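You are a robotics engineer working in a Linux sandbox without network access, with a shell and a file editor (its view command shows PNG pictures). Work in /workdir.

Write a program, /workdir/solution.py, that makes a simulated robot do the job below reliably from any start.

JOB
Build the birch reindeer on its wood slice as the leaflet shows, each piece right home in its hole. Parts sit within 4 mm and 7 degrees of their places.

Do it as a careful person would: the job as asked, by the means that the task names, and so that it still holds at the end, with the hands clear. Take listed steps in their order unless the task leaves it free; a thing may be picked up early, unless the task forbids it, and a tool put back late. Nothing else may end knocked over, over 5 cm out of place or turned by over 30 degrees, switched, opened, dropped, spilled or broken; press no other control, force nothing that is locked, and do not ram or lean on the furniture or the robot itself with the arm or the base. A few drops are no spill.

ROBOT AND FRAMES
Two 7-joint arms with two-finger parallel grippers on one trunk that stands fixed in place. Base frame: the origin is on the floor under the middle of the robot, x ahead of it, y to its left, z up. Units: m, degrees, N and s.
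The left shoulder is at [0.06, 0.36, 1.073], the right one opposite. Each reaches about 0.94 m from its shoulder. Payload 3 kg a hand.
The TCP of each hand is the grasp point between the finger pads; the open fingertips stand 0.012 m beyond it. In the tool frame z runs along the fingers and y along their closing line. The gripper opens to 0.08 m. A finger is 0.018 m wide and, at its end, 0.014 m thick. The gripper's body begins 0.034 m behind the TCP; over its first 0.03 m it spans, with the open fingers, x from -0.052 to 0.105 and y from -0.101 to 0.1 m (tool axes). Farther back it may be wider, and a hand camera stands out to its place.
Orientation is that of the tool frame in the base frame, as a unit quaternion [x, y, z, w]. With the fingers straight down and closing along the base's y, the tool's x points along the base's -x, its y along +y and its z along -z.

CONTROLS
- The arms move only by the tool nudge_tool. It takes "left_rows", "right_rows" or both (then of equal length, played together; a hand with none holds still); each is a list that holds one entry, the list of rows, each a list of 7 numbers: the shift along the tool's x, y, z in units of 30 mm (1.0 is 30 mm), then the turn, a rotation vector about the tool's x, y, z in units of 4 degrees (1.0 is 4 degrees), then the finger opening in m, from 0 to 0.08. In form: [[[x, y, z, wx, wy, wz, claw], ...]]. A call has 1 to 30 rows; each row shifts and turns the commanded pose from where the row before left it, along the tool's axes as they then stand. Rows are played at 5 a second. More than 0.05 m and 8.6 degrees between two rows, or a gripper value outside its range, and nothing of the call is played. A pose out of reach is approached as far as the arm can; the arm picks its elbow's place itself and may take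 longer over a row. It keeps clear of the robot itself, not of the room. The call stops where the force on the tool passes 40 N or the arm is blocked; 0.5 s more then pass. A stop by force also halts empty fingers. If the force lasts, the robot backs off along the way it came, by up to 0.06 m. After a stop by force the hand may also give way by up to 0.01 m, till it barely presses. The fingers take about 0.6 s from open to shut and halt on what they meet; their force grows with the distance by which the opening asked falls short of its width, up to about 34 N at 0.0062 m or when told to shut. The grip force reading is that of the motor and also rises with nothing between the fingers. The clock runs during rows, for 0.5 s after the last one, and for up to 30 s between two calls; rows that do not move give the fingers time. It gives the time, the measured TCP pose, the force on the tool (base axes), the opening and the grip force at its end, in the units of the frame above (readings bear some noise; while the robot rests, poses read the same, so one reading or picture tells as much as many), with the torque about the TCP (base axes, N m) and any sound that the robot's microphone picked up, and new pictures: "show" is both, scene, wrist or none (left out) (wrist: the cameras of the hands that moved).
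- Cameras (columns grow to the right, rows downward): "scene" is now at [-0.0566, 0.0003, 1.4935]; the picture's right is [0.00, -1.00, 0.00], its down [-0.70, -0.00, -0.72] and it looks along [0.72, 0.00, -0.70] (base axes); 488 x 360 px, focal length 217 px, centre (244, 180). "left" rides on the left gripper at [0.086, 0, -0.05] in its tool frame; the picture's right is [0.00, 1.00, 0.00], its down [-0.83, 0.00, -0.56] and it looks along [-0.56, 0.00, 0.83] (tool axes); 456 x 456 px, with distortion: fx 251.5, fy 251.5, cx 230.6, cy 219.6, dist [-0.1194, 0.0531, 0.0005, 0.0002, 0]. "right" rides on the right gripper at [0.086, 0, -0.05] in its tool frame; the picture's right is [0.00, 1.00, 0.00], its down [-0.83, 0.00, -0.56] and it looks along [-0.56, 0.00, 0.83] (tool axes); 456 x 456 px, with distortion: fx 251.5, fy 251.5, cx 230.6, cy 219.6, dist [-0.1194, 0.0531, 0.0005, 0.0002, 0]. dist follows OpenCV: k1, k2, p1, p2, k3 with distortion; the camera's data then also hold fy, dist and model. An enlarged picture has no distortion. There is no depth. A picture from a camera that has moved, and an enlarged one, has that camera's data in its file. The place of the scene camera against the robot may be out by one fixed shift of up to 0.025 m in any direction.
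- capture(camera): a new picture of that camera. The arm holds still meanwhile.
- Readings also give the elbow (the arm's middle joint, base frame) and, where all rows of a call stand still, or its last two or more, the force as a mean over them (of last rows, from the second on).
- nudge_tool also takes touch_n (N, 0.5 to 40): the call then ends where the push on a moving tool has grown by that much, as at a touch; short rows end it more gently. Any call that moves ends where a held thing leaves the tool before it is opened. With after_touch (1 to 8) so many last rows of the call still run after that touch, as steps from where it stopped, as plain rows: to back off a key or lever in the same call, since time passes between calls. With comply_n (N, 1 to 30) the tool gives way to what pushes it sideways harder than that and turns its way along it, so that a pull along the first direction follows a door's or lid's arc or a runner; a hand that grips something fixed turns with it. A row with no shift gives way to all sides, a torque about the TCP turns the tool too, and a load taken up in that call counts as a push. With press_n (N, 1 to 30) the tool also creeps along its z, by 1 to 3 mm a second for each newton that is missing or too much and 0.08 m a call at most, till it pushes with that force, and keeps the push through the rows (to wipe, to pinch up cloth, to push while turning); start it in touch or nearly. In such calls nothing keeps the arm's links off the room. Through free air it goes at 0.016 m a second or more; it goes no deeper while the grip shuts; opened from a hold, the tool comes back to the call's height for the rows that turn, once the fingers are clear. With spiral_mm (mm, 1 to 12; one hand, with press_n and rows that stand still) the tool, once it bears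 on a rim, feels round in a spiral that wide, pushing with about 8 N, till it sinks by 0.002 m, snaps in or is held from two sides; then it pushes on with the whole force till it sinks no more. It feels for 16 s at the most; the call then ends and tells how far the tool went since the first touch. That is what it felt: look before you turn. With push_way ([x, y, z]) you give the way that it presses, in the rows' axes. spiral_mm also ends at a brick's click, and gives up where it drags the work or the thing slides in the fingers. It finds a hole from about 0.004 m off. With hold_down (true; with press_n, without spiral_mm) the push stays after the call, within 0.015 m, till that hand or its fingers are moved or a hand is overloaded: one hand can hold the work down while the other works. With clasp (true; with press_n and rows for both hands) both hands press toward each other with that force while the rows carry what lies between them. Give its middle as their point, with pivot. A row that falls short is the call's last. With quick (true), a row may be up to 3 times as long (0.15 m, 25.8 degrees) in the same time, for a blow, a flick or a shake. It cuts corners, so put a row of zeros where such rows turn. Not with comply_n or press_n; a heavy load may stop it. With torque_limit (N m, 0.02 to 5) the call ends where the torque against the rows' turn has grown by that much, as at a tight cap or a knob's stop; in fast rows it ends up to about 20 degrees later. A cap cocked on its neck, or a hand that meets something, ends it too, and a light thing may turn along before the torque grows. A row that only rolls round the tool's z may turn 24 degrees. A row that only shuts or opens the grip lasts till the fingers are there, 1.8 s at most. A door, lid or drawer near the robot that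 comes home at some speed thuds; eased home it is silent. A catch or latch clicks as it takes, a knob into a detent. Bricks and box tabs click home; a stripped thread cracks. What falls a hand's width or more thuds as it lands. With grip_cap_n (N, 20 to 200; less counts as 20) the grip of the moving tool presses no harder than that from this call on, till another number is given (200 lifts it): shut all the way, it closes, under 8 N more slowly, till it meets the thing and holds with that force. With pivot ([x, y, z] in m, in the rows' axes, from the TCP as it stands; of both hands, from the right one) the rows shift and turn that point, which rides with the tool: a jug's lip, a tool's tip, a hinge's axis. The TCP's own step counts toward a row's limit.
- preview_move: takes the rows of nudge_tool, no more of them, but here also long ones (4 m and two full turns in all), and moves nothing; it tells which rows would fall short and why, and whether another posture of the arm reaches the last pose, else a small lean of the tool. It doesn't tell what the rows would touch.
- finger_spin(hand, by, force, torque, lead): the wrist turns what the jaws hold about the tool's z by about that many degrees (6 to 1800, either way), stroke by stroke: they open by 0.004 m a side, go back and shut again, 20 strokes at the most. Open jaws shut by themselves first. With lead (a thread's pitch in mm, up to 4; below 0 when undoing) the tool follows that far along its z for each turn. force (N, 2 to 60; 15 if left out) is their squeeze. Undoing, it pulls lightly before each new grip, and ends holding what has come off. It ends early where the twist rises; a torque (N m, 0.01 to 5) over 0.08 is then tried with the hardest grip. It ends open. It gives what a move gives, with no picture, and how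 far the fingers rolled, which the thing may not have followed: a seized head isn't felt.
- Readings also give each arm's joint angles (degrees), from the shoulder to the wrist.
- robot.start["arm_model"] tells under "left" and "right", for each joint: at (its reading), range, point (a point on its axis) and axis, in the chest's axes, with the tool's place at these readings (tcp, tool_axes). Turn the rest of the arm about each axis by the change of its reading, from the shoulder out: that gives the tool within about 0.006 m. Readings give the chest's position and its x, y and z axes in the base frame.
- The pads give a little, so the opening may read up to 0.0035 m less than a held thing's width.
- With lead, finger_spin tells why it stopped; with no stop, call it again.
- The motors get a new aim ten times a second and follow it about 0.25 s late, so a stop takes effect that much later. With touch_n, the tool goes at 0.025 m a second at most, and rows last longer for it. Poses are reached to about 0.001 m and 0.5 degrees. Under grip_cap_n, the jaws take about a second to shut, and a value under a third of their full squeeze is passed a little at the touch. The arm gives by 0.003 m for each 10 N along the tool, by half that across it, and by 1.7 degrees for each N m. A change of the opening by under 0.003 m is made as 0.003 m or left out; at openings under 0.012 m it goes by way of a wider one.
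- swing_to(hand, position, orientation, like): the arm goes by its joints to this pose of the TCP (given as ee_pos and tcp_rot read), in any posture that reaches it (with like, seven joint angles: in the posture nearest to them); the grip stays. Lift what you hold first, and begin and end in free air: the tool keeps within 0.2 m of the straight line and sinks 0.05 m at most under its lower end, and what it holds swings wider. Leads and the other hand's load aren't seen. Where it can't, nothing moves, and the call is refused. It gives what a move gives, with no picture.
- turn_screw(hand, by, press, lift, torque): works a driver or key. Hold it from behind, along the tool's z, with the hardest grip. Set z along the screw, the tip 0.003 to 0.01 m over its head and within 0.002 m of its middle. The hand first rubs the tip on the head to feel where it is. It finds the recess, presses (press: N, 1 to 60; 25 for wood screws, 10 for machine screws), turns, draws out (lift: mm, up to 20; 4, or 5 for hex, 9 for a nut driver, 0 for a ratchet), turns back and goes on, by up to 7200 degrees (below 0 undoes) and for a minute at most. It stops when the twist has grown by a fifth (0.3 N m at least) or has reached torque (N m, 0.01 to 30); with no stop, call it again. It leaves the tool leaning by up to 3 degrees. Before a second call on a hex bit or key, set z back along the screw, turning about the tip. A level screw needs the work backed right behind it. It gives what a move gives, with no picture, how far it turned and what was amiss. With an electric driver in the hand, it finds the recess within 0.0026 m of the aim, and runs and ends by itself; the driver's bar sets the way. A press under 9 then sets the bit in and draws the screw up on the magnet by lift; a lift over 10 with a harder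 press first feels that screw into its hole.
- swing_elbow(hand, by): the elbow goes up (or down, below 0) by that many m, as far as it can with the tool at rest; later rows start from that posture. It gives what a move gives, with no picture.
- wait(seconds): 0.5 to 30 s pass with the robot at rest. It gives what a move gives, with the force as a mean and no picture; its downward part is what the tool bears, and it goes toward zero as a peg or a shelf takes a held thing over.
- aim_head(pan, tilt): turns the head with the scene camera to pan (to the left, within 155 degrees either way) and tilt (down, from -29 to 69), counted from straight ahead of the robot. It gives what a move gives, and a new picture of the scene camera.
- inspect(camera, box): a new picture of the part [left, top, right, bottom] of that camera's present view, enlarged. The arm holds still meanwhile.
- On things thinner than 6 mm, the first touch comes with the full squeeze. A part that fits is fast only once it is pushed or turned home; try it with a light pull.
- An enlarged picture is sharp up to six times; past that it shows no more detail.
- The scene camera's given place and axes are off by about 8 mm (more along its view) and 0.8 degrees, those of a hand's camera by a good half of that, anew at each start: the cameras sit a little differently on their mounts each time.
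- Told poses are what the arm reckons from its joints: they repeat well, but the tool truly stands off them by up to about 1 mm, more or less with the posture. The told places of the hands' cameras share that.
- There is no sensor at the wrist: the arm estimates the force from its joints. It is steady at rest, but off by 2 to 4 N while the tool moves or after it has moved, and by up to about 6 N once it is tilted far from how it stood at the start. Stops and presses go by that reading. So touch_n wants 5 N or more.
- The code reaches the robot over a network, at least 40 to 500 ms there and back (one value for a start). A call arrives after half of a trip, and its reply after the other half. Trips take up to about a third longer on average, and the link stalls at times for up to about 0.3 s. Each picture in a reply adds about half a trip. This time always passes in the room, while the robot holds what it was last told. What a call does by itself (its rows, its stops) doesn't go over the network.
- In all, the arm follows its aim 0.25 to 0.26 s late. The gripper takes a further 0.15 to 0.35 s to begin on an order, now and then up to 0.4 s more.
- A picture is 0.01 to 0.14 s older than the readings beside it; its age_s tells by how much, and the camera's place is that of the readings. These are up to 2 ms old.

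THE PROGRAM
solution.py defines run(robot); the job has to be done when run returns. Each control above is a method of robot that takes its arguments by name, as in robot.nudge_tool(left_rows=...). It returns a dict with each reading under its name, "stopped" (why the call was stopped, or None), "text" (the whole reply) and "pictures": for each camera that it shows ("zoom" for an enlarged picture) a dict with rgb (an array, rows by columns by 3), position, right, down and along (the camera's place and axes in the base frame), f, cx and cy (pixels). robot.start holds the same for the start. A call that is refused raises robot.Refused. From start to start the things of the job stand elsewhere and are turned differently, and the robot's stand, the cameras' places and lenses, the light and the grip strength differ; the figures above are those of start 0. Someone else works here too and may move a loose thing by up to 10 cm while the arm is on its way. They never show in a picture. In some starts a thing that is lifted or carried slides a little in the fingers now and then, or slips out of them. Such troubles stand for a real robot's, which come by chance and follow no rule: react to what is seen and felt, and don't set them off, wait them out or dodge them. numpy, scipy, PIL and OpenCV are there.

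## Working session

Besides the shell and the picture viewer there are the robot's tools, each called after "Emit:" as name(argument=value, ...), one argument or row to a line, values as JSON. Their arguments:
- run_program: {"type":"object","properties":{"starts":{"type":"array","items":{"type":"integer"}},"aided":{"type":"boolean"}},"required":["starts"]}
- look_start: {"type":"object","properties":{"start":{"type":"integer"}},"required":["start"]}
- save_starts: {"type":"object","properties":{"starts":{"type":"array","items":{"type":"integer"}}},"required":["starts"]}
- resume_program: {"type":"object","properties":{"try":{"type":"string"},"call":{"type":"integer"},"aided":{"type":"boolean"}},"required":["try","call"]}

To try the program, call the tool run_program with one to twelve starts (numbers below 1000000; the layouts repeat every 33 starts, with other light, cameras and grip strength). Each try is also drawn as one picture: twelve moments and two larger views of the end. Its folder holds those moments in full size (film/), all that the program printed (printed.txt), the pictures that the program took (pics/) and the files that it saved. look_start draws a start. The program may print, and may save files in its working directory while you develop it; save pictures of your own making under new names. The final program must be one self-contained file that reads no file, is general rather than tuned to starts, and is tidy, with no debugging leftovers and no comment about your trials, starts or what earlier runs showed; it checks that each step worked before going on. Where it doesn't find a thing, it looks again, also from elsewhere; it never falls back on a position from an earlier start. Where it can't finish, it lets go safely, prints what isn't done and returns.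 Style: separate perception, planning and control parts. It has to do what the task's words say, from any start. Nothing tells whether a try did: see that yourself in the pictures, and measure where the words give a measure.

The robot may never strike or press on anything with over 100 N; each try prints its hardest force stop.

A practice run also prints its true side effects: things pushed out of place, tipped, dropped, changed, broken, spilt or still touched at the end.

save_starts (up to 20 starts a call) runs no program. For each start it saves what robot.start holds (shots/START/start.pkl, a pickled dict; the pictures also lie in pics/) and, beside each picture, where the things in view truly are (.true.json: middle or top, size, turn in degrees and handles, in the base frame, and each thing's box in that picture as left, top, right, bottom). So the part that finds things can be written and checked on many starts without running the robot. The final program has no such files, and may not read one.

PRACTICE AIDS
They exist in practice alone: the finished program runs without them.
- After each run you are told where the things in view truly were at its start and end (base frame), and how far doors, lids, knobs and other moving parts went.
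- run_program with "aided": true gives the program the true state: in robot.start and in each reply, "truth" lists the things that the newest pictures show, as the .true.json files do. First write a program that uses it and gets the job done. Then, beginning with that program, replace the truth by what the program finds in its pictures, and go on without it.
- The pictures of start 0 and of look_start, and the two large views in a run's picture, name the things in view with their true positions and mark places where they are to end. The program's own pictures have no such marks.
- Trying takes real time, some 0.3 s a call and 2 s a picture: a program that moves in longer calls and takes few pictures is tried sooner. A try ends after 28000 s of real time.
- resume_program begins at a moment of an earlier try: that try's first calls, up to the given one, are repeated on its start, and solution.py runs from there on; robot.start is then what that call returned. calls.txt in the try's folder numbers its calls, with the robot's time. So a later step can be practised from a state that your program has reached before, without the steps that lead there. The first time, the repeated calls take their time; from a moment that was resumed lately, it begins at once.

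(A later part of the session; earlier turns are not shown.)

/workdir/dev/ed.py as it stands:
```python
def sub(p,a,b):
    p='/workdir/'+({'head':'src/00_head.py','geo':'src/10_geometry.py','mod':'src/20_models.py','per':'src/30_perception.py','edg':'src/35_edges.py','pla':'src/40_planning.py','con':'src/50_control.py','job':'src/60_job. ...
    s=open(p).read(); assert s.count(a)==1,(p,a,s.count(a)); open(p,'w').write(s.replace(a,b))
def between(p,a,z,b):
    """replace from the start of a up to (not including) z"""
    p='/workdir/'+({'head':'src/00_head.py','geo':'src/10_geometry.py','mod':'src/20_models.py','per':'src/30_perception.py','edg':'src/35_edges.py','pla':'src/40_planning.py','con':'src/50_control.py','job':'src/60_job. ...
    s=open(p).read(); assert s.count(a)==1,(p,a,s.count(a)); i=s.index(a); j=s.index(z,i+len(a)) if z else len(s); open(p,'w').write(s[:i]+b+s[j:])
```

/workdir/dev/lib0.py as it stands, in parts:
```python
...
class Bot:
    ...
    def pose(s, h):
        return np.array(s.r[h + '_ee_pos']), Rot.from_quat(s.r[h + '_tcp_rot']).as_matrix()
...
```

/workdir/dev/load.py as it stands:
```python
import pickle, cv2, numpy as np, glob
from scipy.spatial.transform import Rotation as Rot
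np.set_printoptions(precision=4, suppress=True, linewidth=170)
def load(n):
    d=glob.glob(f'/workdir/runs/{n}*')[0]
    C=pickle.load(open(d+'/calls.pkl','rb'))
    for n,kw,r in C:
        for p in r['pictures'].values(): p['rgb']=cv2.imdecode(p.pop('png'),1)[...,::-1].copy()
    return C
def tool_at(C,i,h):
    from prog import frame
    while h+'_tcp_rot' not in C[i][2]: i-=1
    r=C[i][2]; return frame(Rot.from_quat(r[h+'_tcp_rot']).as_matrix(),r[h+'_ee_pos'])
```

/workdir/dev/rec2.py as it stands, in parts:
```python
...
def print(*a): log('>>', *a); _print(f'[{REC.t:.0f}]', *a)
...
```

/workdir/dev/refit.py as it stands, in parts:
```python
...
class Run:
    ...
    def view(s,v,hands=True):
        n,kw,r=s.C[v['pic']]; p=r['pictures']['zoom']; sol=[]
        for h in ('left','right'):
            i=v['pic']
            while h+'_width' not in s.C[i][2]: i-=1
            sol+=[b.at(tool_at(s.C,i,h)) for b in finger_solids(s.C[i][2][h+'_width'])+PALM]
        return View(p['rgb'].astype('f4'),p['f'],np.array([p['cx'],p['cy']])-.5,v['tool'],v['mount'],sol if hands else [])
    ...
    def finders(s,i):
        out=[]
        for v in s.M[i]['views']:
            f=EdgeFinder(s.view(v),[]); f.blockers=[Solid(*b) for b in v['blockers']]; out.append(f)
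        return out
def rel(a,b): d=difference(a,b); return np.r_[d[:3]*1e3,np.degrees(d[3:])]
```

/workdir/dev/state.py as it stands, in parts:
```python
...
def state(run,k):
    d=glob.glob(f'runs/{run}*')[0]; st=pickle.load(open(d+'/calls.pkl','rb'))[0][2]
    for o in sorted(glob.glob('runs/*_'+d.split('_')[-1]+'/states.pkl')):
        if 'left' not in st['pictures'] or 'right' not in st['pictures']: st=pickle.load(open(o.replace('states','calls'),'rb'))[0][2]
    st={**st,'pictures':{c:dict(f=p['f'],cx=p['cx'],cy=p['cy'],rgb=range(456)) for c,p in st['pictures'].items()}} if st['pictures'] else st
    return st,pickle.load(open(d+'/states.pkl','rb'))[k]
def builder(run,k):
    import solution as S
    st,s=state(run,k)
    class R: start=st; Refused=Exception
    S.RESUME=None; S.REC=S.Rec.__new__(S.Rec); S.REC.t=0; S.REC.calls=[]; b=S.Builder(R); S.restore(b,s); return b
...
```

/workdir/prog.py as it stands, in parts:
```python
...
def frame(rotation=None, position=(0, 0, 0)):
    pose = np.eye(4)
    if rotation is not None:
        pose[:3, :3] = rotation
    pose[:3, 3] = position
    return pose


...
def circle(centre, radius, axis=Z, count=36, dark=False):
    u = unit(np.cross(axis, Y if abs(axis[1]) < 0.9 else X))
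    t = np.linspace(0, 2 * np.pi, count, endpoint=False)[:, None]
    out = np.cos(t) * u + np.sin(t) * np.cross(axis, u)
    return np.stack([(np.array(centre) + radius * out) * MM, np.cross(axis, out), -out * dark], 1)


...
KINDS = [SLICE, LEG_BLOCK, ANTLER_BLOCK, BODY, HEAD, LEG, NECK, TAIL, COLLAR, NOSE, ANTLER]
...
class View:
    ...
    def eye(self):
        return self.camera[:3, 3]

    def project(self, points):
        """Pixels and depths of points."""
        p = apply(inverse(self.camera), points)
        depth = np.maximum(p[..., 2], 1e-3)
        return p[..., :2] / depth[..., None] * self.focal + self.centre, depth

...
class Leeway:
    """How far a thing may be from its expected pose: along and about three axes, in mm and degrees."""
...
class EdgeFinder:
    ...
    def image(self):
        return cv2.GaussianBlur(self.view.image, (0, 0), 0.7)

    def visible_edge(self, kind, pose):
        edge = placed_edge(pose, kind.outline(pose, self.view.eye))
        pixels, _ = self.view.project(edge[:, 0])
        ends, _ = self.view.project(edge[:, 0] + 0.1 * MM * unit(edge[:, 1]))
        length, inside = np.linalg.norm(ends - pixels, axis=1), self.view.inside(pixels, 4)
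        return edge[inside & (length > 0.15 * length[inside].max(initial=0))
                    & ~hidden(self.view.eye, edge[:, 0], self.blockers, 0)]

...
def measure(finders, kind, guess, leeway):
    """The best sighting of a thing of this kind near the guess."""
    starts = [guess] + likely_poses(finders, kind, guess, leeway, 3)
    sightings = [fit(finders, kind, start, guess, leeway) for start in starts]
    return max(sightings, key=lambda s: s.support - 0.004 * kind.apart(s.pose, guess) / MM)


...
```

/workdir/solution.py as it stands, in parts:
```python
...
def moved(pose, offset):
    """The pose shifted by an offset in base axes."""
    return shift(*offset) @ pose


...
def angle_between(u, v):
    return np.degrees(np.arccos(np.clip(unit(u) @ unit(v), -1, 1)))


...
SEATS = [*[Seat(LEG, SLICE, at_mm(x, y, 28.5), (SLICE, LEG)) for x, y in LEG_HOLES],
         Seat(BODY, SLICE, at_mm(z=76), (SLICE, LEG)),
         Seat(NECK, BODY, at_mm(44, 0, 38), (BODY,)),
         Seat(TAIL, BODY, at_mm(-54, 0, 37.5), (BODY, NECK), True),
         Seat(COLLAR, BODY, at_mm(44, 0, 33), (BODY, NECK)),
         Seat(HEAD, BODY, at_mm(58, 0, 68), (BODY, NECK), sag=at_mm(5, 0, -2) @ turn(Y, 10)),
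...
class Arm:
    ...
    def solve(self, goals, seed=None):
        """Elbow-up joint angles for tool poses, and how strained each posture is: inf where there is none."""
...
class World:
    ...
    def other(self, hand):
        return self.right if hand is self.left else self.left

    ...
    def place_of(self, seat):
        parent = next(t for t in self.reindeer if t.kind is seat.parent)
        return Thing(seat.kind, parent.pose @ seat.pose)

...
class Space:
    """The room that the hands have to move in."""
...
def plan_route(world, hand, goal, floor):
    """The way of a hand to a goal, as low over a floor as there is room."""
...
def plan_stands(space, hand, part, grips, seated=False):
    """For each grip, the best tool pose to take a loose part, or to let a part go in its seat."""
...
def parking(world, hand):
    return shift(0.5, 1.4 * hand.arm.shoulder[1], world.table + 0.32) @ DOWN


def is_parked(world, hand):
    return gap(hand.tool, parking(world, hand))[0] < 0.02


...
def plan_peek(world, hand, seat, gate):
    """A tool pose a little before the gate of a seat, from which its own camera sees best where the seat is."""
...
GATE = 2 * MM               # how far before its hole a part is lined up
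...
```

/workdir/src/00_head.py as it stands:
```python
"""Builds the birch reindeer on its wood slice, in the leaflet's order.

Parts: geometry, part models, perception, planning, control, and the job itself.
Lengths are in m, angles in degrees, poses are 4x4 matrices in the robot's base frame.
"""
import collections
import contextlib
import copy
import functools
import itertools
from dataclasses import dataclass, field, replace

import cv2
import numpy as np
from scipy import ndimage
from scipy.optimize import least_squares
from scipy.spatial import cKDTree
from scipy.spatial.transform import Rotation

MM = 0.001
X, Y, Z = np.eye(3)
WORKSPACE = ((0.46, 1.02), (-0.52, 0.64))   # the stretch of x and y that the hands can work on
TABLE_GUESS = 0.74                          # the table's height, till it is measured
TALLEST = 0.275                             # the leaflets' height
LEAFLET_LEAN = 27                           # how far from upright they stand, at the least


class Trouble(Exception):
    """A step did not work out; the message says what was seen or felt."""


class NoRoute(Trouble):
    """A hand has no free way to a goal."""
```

View /tmp/w.png

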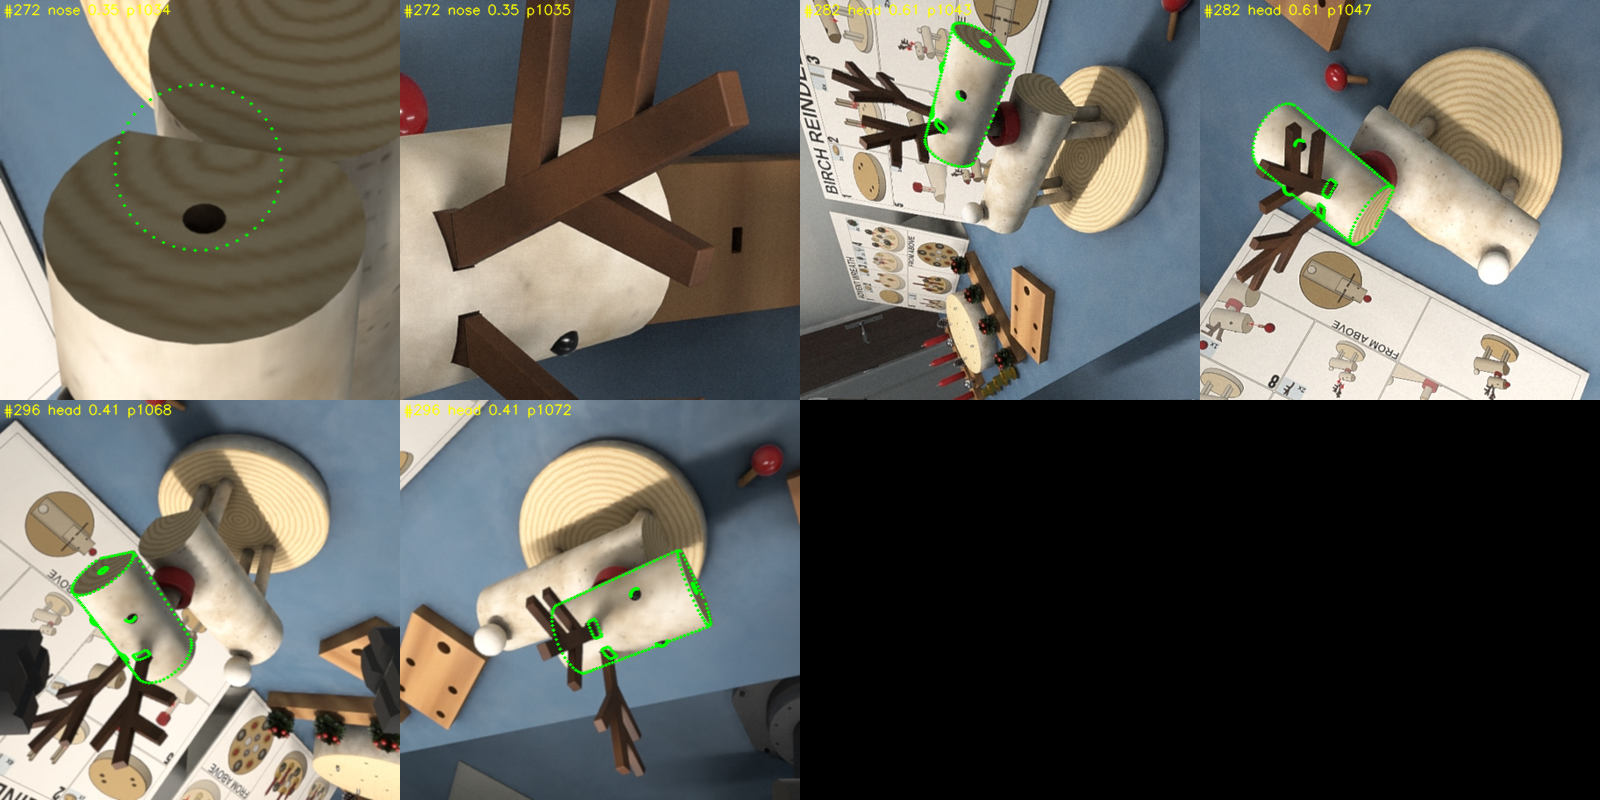

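```bash
cd /workdir && cat dev/refit.py; grep calibrate runs/028_start93/log.txt; cat src/10_geometry.py | sed -n 1,199p
```

```text
import sys,glob; sys.path.insert(0,'dev'); sys.path.insert(0,'.')
from load import *
from prog import *
np.set_printoptions(precision=2,suppress=True,linewidth=200)
class Run:
    def __init__(s,run):
        s.C=load(run); s.M,s.W=pickle.load(open(glob.glob(f'runs/{run}*')[0]+'/meas.pkl','rb'))
    def view(s,v,hands=True):
        n,kw,r=s.C[v['pic']]; p=r['pictures']['zoom']; sol=[]
        for h in ('left','right'):
            i=v['pic']
            while h+'_width' not in s.C[i][2]: i-=1
            sol+=[b.at(tool_at(s.C,i,h)) for b in finger_solids(s.C[i][2][h+'_width'])+PALM]
        return View(p['rgb'].astype('f4'),p['f'],np.array([p['cx'],p['cy']])-.5,v['tool'],v['mount'],sol if hands else [])
    def views(s,i): return [s.view(v) for v in s.M[i]['views']]
    def finders(s,i):
        out=[]
        for v in s.M[i]['views']:
            f=EdgeFinder(s.view(v),[]); f.blockers=[Solid(*b) for b in v['blockers']]; out.append(f)
        return out
def rel(a,b): d=difference(a,b); return np.r_[d[:3]*1e3,np.degrees(d[3:])]
 100.6 calibrate [-3.25  1.39  9.49  0.18  0.12 -0.33] slice [814.21   2.31 763.79] -89.6 rms 0.26 
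 100.6 calibrate [-3.17  1.55  9.49  0.22  0.1  -0.34] slice [814.15   2.3  763.84] -89.5 rms 0.26 
 146.9 calibrate [-0.96  1.41  0.85 -0.16 -0.09  0.35] slice [814.83   2.45 763.48] -89.7 rms 0.24 
 146.9 calibrate [-0.92  1.12  0.86 -0.24 -0.11  0.36] slice [814.85   2.47 763.44] -89.7 rms 0.22 


# ======================================================================================
# Geometry
# ======================================================================================

def unit(v):
    v = np.asarray(v, float)
    return v / np.maximum(np.linalg.norm(v, axis=-1, keepdims=True), 1e-12)


def frame(rotation=None, position=(0, 0, 0)):
    pose = np.eye(4)
    if rotation is not None:
        pose[:3, :3] = rotation
    pose[:3, 3] = position
    return pose


def shift(x=0.0, y=0.0, z=0.0):
    return frame(None, (x, y, z))


def turn(axis, degrees):
    return frame(Rotation.from_rotvec(unit(axis) * np.radians(degrees)).as_matrix())


def inverse(pose):
    return frame(pose[:3, :3].T, -pose[:3, :3].T @ pose[:3, 3])


def apply(pose, points):
    return np.asarray(points) @ pose[:3, :3].T + pose[:3, 3]


def moved(pose, offset):
    """The pose shifted by an offset in base axes."""
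    return shift(*offset) @ pose


def twisted(pose, step):
    """The pose after a small shift and rotation vector (radians), both in its own axes."""
    return pose @ frame(Rotation.from_rotvec(step[3:]).as_matrix(), step[:3])


def nudged(pose, steps, axes=np.eye(3)):
    """The pose after each of many small shifts and turns about its origin, given in other axes."""
    poses = np.tile(pose, (len(steps), 1, 1))
    poses[:, :3, :3] = Rotation.from_rotvec(steps[:, 3:] @ axes.T).as_matrix() @ pose[:3, :3]
    poses[:, :3, 3] += steps[:, :3] @ axes.T
    return poses


def difference(a, b):
    """The step for which twisted(a, step) is b."""
    rel = inverse(a) @ b
    return np.r_[rel[:3, 3], Rotation.from_matrix(rel[:3, :3]).as_rotvec()]


def gap(a, b):
    """Distance and angle between two poses."""
    step = difference(a, b)
    return np.linalg.norm(step[:3]), np.degrees(np.linalg.norm(step[3:]))


def line(a, b, stride, turning=7.0):
    """Poses on the straight way from a to b, at most a stride and so many degrees apart."""
    (distance, angle), step = gap(a, b), difference(a, b)
    count = int(max(distance / stride, angle / turning)) + 1
    return [twisted(a, step * (k + 1) / count) for k in range(count)]


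def angle_between(u, v):
    return np.degrees(np.arccos(np.clip(unit(u) @ unit(v), -1, 1)))


def heading(direction):
    return np.degrees(np.arctan2(direction[1], direction[0]))


def wrap(degrees):
    return (degrees + 180) % 360 - 180


def ramp(values, low, high):
    return np.clip((values - low) / (high - low), 0, 1)


def spread(points, count):
    """An even selection of so many points."""
    return points[np.linspace(0, len(points) - 1, min(count, len(points))).astype(int)]


def swing(u, v):
    """The smallest rotation that takes direction u to direction v."""
    axis = np.cross(u, v)
    return turn(axis, angle_between(u, v)) if np.linalg.norm(axis) > 1e-9 else np.eye(4)


@dataclass
class Solid:
    """A box, optionally cut round: about one axis (a cylinder) or about its origin (a ball)."""
    low: np.ndarray
    high: np.ndarray
    pose: np.ndarray = field(default_factory=lambda: np.eye(4))
    round_axes: np.ndarray = None
    radius: float = 0.0

    def at(self, pose):
        return Solid(self.low, self.high, pose @ self.pose, self.round_axes, self.radius)

    def grown(self, margin):
        return Solid(self.low - margin, self.high + margin, self.pose, self.round_axes, self.radius + margin)

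    def local(self, points):
        return (points - self.pose[:3, 3]) @ self.pose[:3, :3]

    def distance(self, points):
        """Signed distance of points from the surface, never overrated."""
        p = self.local(points)
        out = np.maximum(self.low - p, p - self.high)
        if self.round_axes is not None:
            radial = np.linalg.norm(p * self.round_axes, axis=-1, keepdims=True) - self.radius
            flat = np.where(self.round_axes > 0, out, -1.0).max(-1, keepdims=True)
            along = np.where(self.round_axes > 0, -1.0, out).max(-1, keepdims=True)
            out = np.concatenate([np.maximum(radial, flat), along], -1)
        return np.linalg.norm(np.maximum(out, 0), axis=-1) + np.minimum(out.max(-1), 0)

    def span(self, origin, directions):
        """How far along rays from one origin they enter and leave; enter > leave for a miss."""
        o, d = self.local(origin), directions @ self.pose[:3, :3]
        d = np.where(np.abs(d) < 1e-9, 1e-9, d)
        a, b = (self.low - o) / d, (self.high - o) / d
        enter, leave = np.minimum(a, b).max(-1), np.maximum(a, b).min(-1)
        if self.round_axes is not None:
            o, d = o * self.round_axes, d * self.round_axes
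            square = (d * d).sum(-1)
            middle = -(d @ o) / square
            half = middle ** 2 - (o @ o - self.radius ** 2) / square
            root = np.sqrt(np.maximum(half, 0))
            enter = np.where(half > 0, np.maximum(enter, middle - root), np.inf)
            leave = np.minimum(leave, middle + root)
        return enter, leave

    def surface(self, spacing):
        """Points spread over the surface."""
        counts = np.ceil((self.high - self.low) / spacing).astype(int) + 1
        ticks = [np.linspace(a, b, n) for a, b, n in zip(self.low, self.high, counts)]
        p = np.stack(np.meshgrid(*ticks, indexing="ij"), -1).reshape(-1, 3)
        p = p[(np.isclose(p, self.low) | np.isclose(p, self.high)).any(1)]
        if self.round_axes is not None:
            radial = np.linalg.norm(p * self.round_axes, axis=1, keepdims=True)
            p = p * np.where(self.round_axes > 0, np.minimum(1, self.radius / (radial + 1e-9)), 1)
        return apply(self.pose, p)


def box(low, high):
    return Solid(np.array(low) * MM, np.array(high) * MM)


def rod(radius, bottom, top):
    """An upright cylinder; sizes in mm, as for box, log and ball."""
    return Solid(np.array([-radius, -radius, bottom]) * MM, np.array([radius, radius, top]) * MM,
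                 round_axes=X + Y, radius=radius * MM)


def log(radius, length, flat):
    """A cylinder along x, cut flat so far under its axis."""
    return Solid(np.array([-length / 2, -radius, -flat]) * MM, np.array([length / 2, radius, radius]) * MM,
                 round_axes=Y + Z, radius=radius * MM)


def ball(radius):
    return Solid(-np.ones(3) * radius * MM, np.ones(3) * radius * MM, round_axes=np.ones(3), radius=radius * MM)


def hidden(eye, points, solids, slack=0.6 * MM):
    """Which points one of the solids hides from the eye."""
    reach = np.linalg.norm(points - eye, axis=-1)
    directions = (points - eye) / reach[..., None]
    covered = np.zeros(reach.shape, bool)
    for solid in solids:
        enter, leave = solid.span(eye, directions)
        covered |= np.minimum(leave, reach) - np.maximum(enter, 0) > slack
    return covered


class Hull:
    """Solids that move together, for telling how clear they are of other things."""

    def __init__(self, solids, spacing):
        self.solids = solids
        self.points = np.concatenate([s.surface(spacing) for s in solids])
        self.low, self.high = self.points.min(0), self.points.max(0)

    def clearance(self, points, enough):
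        for axis in (2, 0, 1):
            points = points[(points[:, axis] > self.low[axis] - enough) & (points[:, axis] < self.high[axis] + enough)]
        return min([enough] + [s.distance(points).min() for s in self.solids if len(points)])
```

```bash
cd /workdir && export OMP_NUM_THREADS=1 && cat build.sh; ls -la prog.py; cat > /tmp/a.py <<'E'
import sys; sys.path.insert(0,'/workdir/dev'); sys.path.insert(0,'/workdir')
from refit import *
R=Run('028_start93')
for i in (244,282,296,293,297,298):
    m=R.M[i]; F=R.finders(i); kind=[k for k in KINDS if k.name==m['name']][0]
    print(i,m['name'],m['support'],'guess',m['guess'][:3,3]*1e3, 'fit',m['pose'][:3,3]*1e3)
    for f in F:
        s=measure([f],kind,m['guess'],Leeway((3,3,3),(2,2,2)))
        print('   single',round(s.support,2),s.samples,s.pose[:3,3]*1e3,rel(m['guess'],s.pose),'eye',f.view.eye*1e3)
E
python /tmp/a.py
```

```text
#!/bin/bash
cd /workdir; cat src/*.py > prog.py; cp prog.py solution.py
if [ "$1" = dev ]; then cat dev/rec2.py >> solution.py; fi
python -c "import ast;ast.parse(open('/workdir/solution.py').read())"
-rw-r--r-- 1 agent agent 118244 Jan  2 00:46 prog.py
244 head 0.8086486239999351 guess [813.42 -60.33 906.27] fit [813.56 -60.41 906.31]
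   single 0.85 165 [813.41 -60.37 906.34] [ 0.02 -0.01  0.08  0.96 -0.08 -0.12] eye [ 568.01   71.2  1011.63]
   single 0.77 209 [813.55 -60.39 906.41] [0.04 0.13 0.15 0.35 0.39 0.17] eye [ 641.22 -200.17 1012.91]
282 head 0.6060694330090641 guess [813.24 -60.3  906.04] fit [813.01 -61.17 906.25]
   single 0.74 203 [811.3  -61.92 907.04] [ 1.37 -1.96  1.23  0.86  0.82 -0.39] eye [ 628.98 -182.15 1007.07]
   single 0.7 216 [811.28 -59.48 909.39] [-1.39 -1.94  3.11  1.2   0.49 -0.39] eye [ 683.06    6.63 1119.96]
296 head 0.41086569115503885 guess [813.59 -60.6  906.2 ] fit [813.81 -61.86 906.57]
   single 0.75 208 [807.37 -65.39 910.1 ] [ 3.73 -6.08  4.63  0.19  0.34  0.68] eye [ 642.02 -202.75 1009.44]
   single 0.6 229 [815.53 -63.75 909.83] [ 2.32  1.94  3.95  0.61  0.04 -0.04] eye [ 898.68 -162.27 1102.27]
293 body 0.7860798930745151 guess [815.09   2.68 839.82] fit [815.06   2.71 839.8 ]
   single 0.83 122 [815.03   2.72 839.84] [-0.04 -0.06  0.03  0.32  0.16 -0.03] eye [ 642.02 -202.75 1009.44]
   single 0.76 74 [815.26   1.64 840.63] [ 1.04  0.17  0.82 -0.3   0.27 -0.18] eye [ 898.68 -162.27 1102.27]
297 antler 0.2191700207364139 guess [821.19 -51.4  923.49] fit [818.6  -54.05 926.22]
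   single 0.34 202 [819.28 -45.75 926.51] [-1.34  2.52  0.85 -2.48  0.25  2.08] eye [ 642.02 -202.75 1009.44]
   single 0.38 230 [820.66 -48.24 926.95] [-0.35  1.58  1.27  1.03  0.18  1.84] eye [ 898.68 -162.27 1102.27]
298 antler 0.338169447947579 guess [805.14 -52.64 928.1 ] fit [802.59 -52.62 931.72]
   single 0.44 253 [802.66 -52.38 931.85] [ 2.13 -0.83  2.97  0.89 -2.6   3.95] eye [ 642.02 -202.75 1009.44]
   single 0.32 243 [799.44 -52.04 929.45] [ 5.14 -0.74  1.13 -2.47  1.99 -3.13] eye [ 898.68 -162.27 1102.27]
```

```bash
cd /workdir && export OMP_NUM_THREADS=1 && cat > /tmp/a.py <<'E'
import sys; sys.path.insert(0,'/workdir/dev'); sys.path.insert(0,'/workdir')
from refit import *
R=Run('028_start93')
T=[]
for j in (0,1):
    im=None
    for i,true in ((296,244),(293,293),(297,245),(298,246)):
        m=R.M[i]; f=R.finders(i)[j]; kind=[k for k in KINDS if k.name==m['name']][0]; pose=R.M[true]['pose']
        if im is None: im=cv2.resize(f.view.image.astype('u1')[...,::-1],None,fx=800/len(f.view.image),fy=800/len(f.view.image),interpolation=cv2.INTER_CUBIC); k=800/len(f.view.image); print(f.view.image.shape,f.view.focal,f.view.centre,R.C[m['views'][j]['pic']][1], {a:b for a,b in R.C[m['views'][j]['pic']][2]['pictures']['zoom'].items() if a!='rgb'})
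        for p in (f.view.project(f.visible_edge(kind,pose)[:,0])[0]+.5)*k-.5: cv2.circle(im,tuple(int(c*4) for c in p),4,(0,255,0),-1,cv2.LINE_AA,2)
    T.append(im)
cv2.imwrite('/tmp/w.png',np.hstack(T))
E
python /tmp/a.py
```

```text
(456, 456, 3) 454.7 [227.7 118.1] {'camera': 'right', 'box': [112, 157, 349, 394]} {'position': array([ 0.64, -0.2 ,  1.01]), 'right': array([-0.81,  0.5 , -0.29]), 'down': array([0.2 , 0.71, 0.67]), 'along': array([ 0.55,  0.49, -0.68]), 'f': 454.7, 'cx': 228.2, 'cy': 118.6, 'age_s': 0.04}
(456, 456, 3) 527.3 [201.7 269.5] {'camera': 'right', 'box': [138, 97, 346, 305]} {'position': array([ 0.9 , -0.16,  1.1 ]), 'right': array([-0.47, -0.81, -0.34]), 'down': array([-0.81,  0.25,  0.53]), 'along': array([-0.35,  0.53, -0.78]), 'f': 527.3, 'cx': 202.2, 'cy': 270.0, 'age_s': 0.035}
```

View /tmp/w.png

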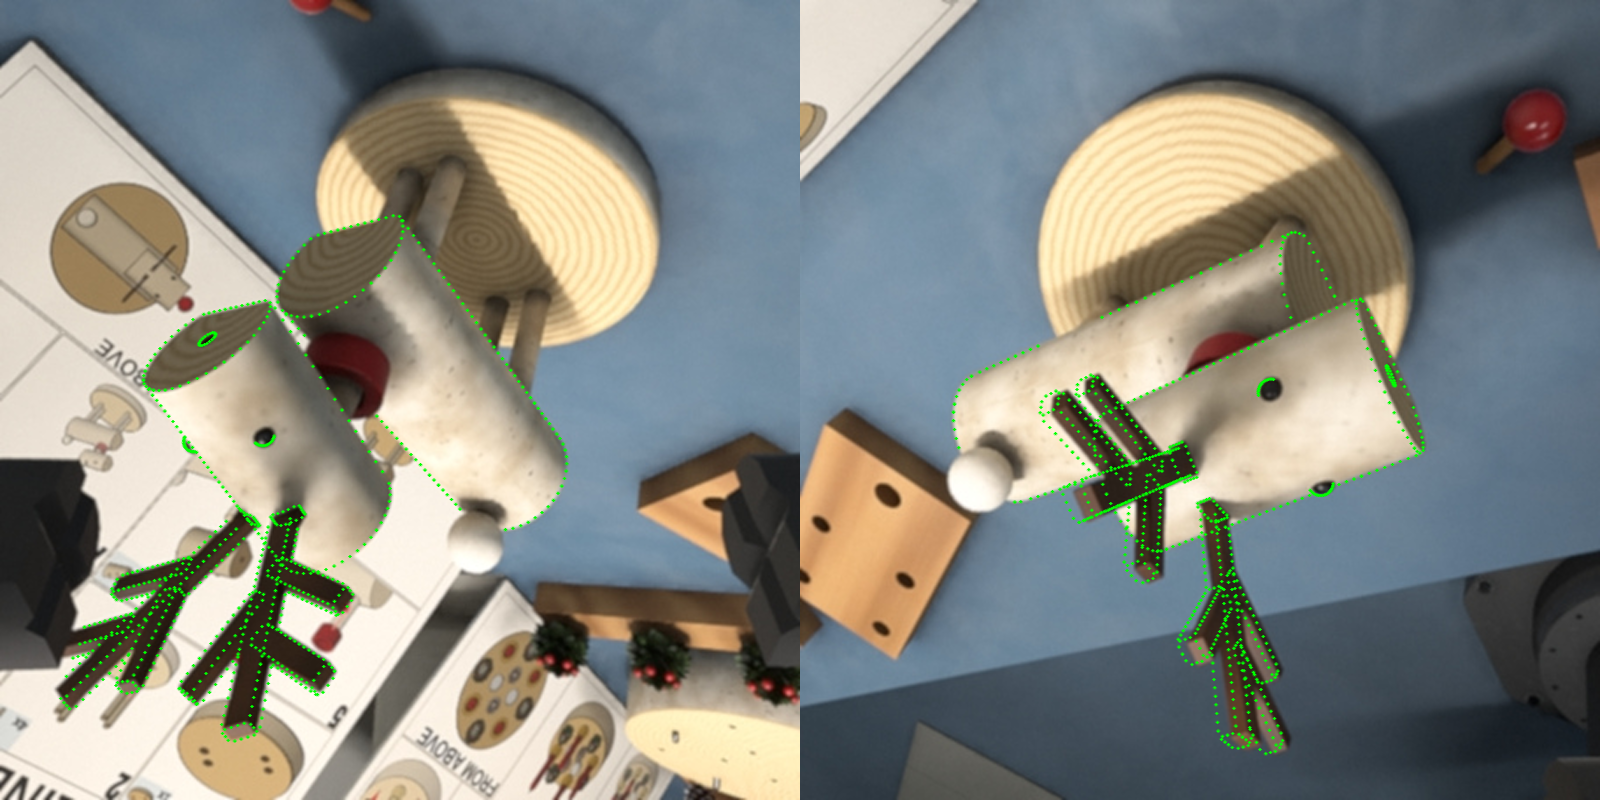

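```bash
cd /workdir && export OMP_NUM_THREADS=1 && cat > /tmp/a.py <<'E'
import sys,glob,pickle; import numpy as np
for run in ('028_start93','028_start82','028_start79','028_start70'):
    M,_=pickle.load(open(f'/workdir/runs/{run}/meas.pkl','rb'))
    print(run,[f"{i}:{np.abs(m['guess'][:3,:3].T@m['guess'][:3,:3]-np.eye(3)).max():.0e}" for i,m in enumerate(M) if m['name'] in('head',)][::3][-14:])
    print('  slice',[f"{i}:{np.abs(m['guess'][:3,:3].T@m['guess'][:3,:3]-np.eye(3)).max():.0e}" for i,m in enumerate(M) if m['name'] in('slice',)][::3][-8:])
E
python /tmp/a.py
```

```text
028_start93 ['68:4e-16', '73:8e-11', '79:7e-10', '86:2e-09', '104:2e-08', '121:2e-07', '132:5e-07', '189:1e-05', '244:4e-04', '259:4e-03', '270:1e-02']
  slice ['40:1e-14', '47:4e-14', '141:2e-10', '163:2e-09', '194:7e-09', '220:6e-08', '273:2e-07', '288:2e-06']
028_start82 ['82:6e-18', '87:8e-10', '93:7e-09', '102:2e-08', '119:2e-07', '162:5e-06']
  slice ['32:2e-16', '36:1e-15', '42:4e-15', '51:4e-14', '55:1e-13', '109:8e-10', '125:7e-09', '152:2e-08']
028_start79 ['110:2e-16', '115:2e-08', '121:2e-07', '128:6e-07', '135:5e-06', '139:2e-05']
  slice ['21:4e-16', '25:4e-16', '31:1e-15', '40:1e-14', '47:9e-14', '63:3e-13', '74:2e-11', '142:2e-08']
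028_start70 ['71:2e-16', '76:2e-10', '84:2e-09', '95:5e-09', '102:5e-08', '106:1e-07', '132:6e-06']
  slice ['15:4e-16', '18:2e-16', '21:2e-16', '25:3e-16', '31:9e-16', '40:1e-14', '47:3e-14', '123:6e-10']
```

```bash
cd /workdir && export OMP_NUM_THREADS=1 && python - <<'E'
import sys; sys.path.insert(0,'dev')
from ed import *
sub('geo','''    return frame(pose[:3, :3].T, -pose[:3, :3].T @ pose[:3, 3])''','''    return np.linalg.inv(pose)''')
E
./build.sh dev; cat > /tmp/a.py <<'E'
import sys; sys.path.insert(0,'/workdir/dev'); sys.path.insert(0,'/workdir')
from load import *
C=load('028_start79')
for a,b in ((260,266),(381,386),(402,409)):
    for i in range(a,b):
        n,kw,r=C[i]
        print(i,n,{k:(np.round(v,3).tolist() if k!='hand' else v) for k,v in kw.items() if 'rows' not in k and k!='camera'}, r.get('right_joint angles'), r.get('right_ee_pos'))
    print()
print(C[0][2]['arm_model']['right']['range'])
E
python /tmp/a.py; sed -n 255,270p runs/028_start79/calls.txt | cut -c1-300; grep -c refused runs/0*/log.txt | grep -v ":0"
```

```text
260 nudge_tool {} [33.1, 47.7, -3.0, 88.5, -25.1, 72.6, -54.1] [0.6203, -0.1205, 0.795]
261 nudge_tool {} [33.3, 33.1, -2.3, 88.6, -24.7, 86.2, -59.5] [0.6197, -0.1203, 0.9547]
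262 swing_to {'hand': 'right', 'position': [0.707, -0.002, 0.923], 'orientation': [-0.115, 0.991, 0.02, -0.065], 'like': [26.983, 48.035, 1.291, 66.643, 4.073, 71.468, 13.191]} [27.4, 47.9, 0.7, 66.8, 4.7, 71.3, 12.9] [0.7068, -0.0016, 0.9239]
263 swing_to {'hand': 'right', 'position': [0.652, 0.003, 0.964], 'orientation': [-0.115, 0.991, 0.022, -0.064], 'like': [29.856, 35.112, 0.367, 82.678, 5.418, 68.041, 14.666]} [29.2, 35.1, 1.3, 82.8, 4.8, 68.0, 15.1] [0.6519, 0.0023, 0.9636]
264 nudge_tool {} [29.1, 35.2, 1.3, 82.5, 4.8, 68.2, 15.0] [0.6529, 0.0023, 0.964]
265 swing_to {'hand': 'left', 'position': [0.704, 0.403, 1.079], 'orientation': [0.606, 0.791, -0.013, 0.082], 'like': [-6.72, 13.41, 1.192, 101.368, 8.38, 59.641, -84.378]} [29.1, 35.2, 1.3, 82.4, 4.7, 68.2, 15.0] [0.6531, 0.0022, 0.9639]

381 nudge_tool {} [0.8, 58.7, 6.7, 72.5, 47.8, 45.6, 75.1] [0.8264, -0.2111, 0.8061]
382 nudge_tool {} [1.4, 40.4, 4.0, 75.7, 42.8, 57.3, 87.2] [0.8257, -0.2117, 1.0045]
383 swing_to {'hand': 'right', 'position': [0.652, 0.002, 0.963], 'orientation': [0.745, 0.572, 0.273, -0.208], 'like': [25.395, 24.106, 3.925, 109.012, 59.386, 30.814, 85.254]} [24.8, 24.0, 4.6, 109.2, 58.9, 30.5, 85.5] [0.6516, 0.0015, 0.9629]
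384 nudge_tool {} [24.8, 24.0, 4.7, 109.2, 58.9, 30.5, 85.5] [0.6517, 0.0015, 0.9633]
385 swing_to {'hand': 'left', 'position': [0.679, 0.387, 1.077], 'orientation': [0.608, 0.789, 0.033, 0.08], 'like': [-3.694, 7.188, 0.602, 111.105, 3.804, 52.289, -80.461]} [24.8, 24.0, 4.7, 109.2, 58.9, 30.5, 85.5] [0.6519, 0.0013, 0.9634]

402 inspect {'box': [111, 171, 325, 385]} None None
403 swing_to {'hand': 'left', 'position': [0.687, 0.4, 1.037], 'orientation': [0.503, 0.86, 0.019, 0.085], 'like': [-5.147, 11.051, 0.843, 112.022, 4.839, 47.794, -67.923]} [24.8, 24.1, 4.7, 109.1, 58.9, 30.5, 85.6] [0.6518, 0.0022, 0.9632]
404 swing_to {'hand': 'left', 'position': [0.5, 0.504, 1.059], 'orientation': [0.0, 1.0, 0.0, 0.0], 'like': [-18.029, -13.627, -0.063, 135.577, -0.015, 58.04, -18.111]} [24.8, 24.1, 4.7, 109.1, 58.9, 30.5, 85.5] [0.652, 0.0019, 0.9632]
405 nudge_tool {} [24.8, 24.1, 4.7, 109.1, 58.9, 30.5, 85.5] [0.6519, 0.0018, 0.9633]
406 swing_to {'hand': 'right', 'position': [0.71, 0.076, 0.936], 'orientation': [-0.312, 0.933, 0.091, 0.151], 'like': [33.879, 41.208, -0.777, 84.109, 10.516, 35.614, -11.137]} [33.6, 41.2, -0.4, 84.1, 10.0, 35.6, -10.8] [0.7095, 0.0766, 0.9355]
407 swing_to {'hand': 'right', 'position': [0.652, 0.003, 0.964], 'orientation': [-0.312, 0.934, 0.091, 0.15], 'like': [29.768, 24.066, 1.287, 108.059, 12.1, 29.239, -15.672]} [30.1, 24.0, 1.0, 108.1, 12.3, 29.3, -15.7] [0.652, 0.002, 0.9643]
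408 nudge_tool {} [30.1, 24.1, 1.0, 108.1, 12.3, 29.2, -15.7] [0.6521, 0.0024, 0.9642]

[[-164.0, 164.0], [-99.0, 99.0], [-164.0, 164.0], [6.0, 174.0], [-164.0, 164.0], [-33.0, 179.0], [-209.0, 119.0]]
255 467.3 s nudge_tool
256 470.3 s nudge_tool
257 471.6 s nudge_tool
258 472.6 s nudge_tool
259 474.8 s nudge_tool
260 476.9 s nudge_tool
261 479.5 s nudge_tool
262 482.3 s swing_to
263 484.2 s swing_to
264 485.8 s nudge_tool
265 488.7 s swing_to
266 491.3 s swing_to
267 493.1 s nudge_tool
268 493.4 s inspect
269 496.6 s swing_to
270 499.5 s swing_to
runs/028_start79/log.txt:3
runs/028_start93/log.txt:1
```

```bash
cd /workdir && export OMP_NUM_THREADS=1 && cat > /tmp/a.py <<'E'
import sys; sys.path.insert(0,'/workdir/dev'); sys.path.insert(0,'/workdir')
import state, solution as S, numpy as np
from builtins import print
from solution import *
from builtins import print
for run,k,seat in (('028_start79',10,4),('028_start79',17,6),('028_start79',20,6)):
    b=state.builder(run,k); w=b.world; hand=b.holder; seat=SEATS[seat]; place=w.place_of(seat)
    stand,=plan_stands(Space(w),hand,place,[hand.grip],True)
    o=w.other(hand)
    if not is_parked(w,o):
        o.tool=parking(w,o); o.joints=o.arm.solve([o.tool])[0][0]
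    goal=plan_peek(w,hand,seat,moved(stand.tool,(seat.kind.entry+GATE)*place.pose[:3,2]))
    r=plan_route(w,hand,goal,0.11)
    print(k,np.degrees(hand.joints).round(),len(r.up),len(r.down))
    for p,q in r.across: print('   ',p[:3,3].round(3),np.degrees(q).round(),'tilt',round(angle_between(p[:3,2],-Z)))
E
python /tmp/a.py; grep -B4 "no way there" runs/028_start93/log.txt | cut -c1-150
```

```text
10 [ 33.  48.  -3.  88. -25.  73. -54.] 7 3
    [ 0.71 -0.    0.92] [27. 48.  1. 67.  4. 71. 13.] tilt 8
    [0.82 0.05 0.95] [21. 63.  4. 45. 33. 57. 86.] tilt 37
17 [ 1. 59.  7. 72. 48. 46. 75.] 8 4
    [ 0.82 -0.07  0.98] [ 20.  44.   0.  73.   5.  44. -20.] tilt 20
    [0.76 0.14 1.  ] [  40.   47.   -4.   70.  -32.   31. -127.] tilt 40
20 [ 25.  24.   5. 109.  59.  30.  86.] 0 1
    [0.71 0.08 0.94] [ 34.  41.  -1.  84.  11.  36. -11.] tilt 20
    [0.76 0.14 0.93] [  43.   58.   -6.   59.  -38.   41. -108.] tilt 40
1411.0 home_in miss [ 0.37 -0.4   0.42] 0.34 
1412.3 take width 18.3 
1414.2 -- S37 call 864 put_in nose
1414.2 plan_peek [  0.11 -13.76  -2.55] tilt 44 
1417.6 >> Setback: a move of the right hand was refused: it found no way there; nothing moved.
```

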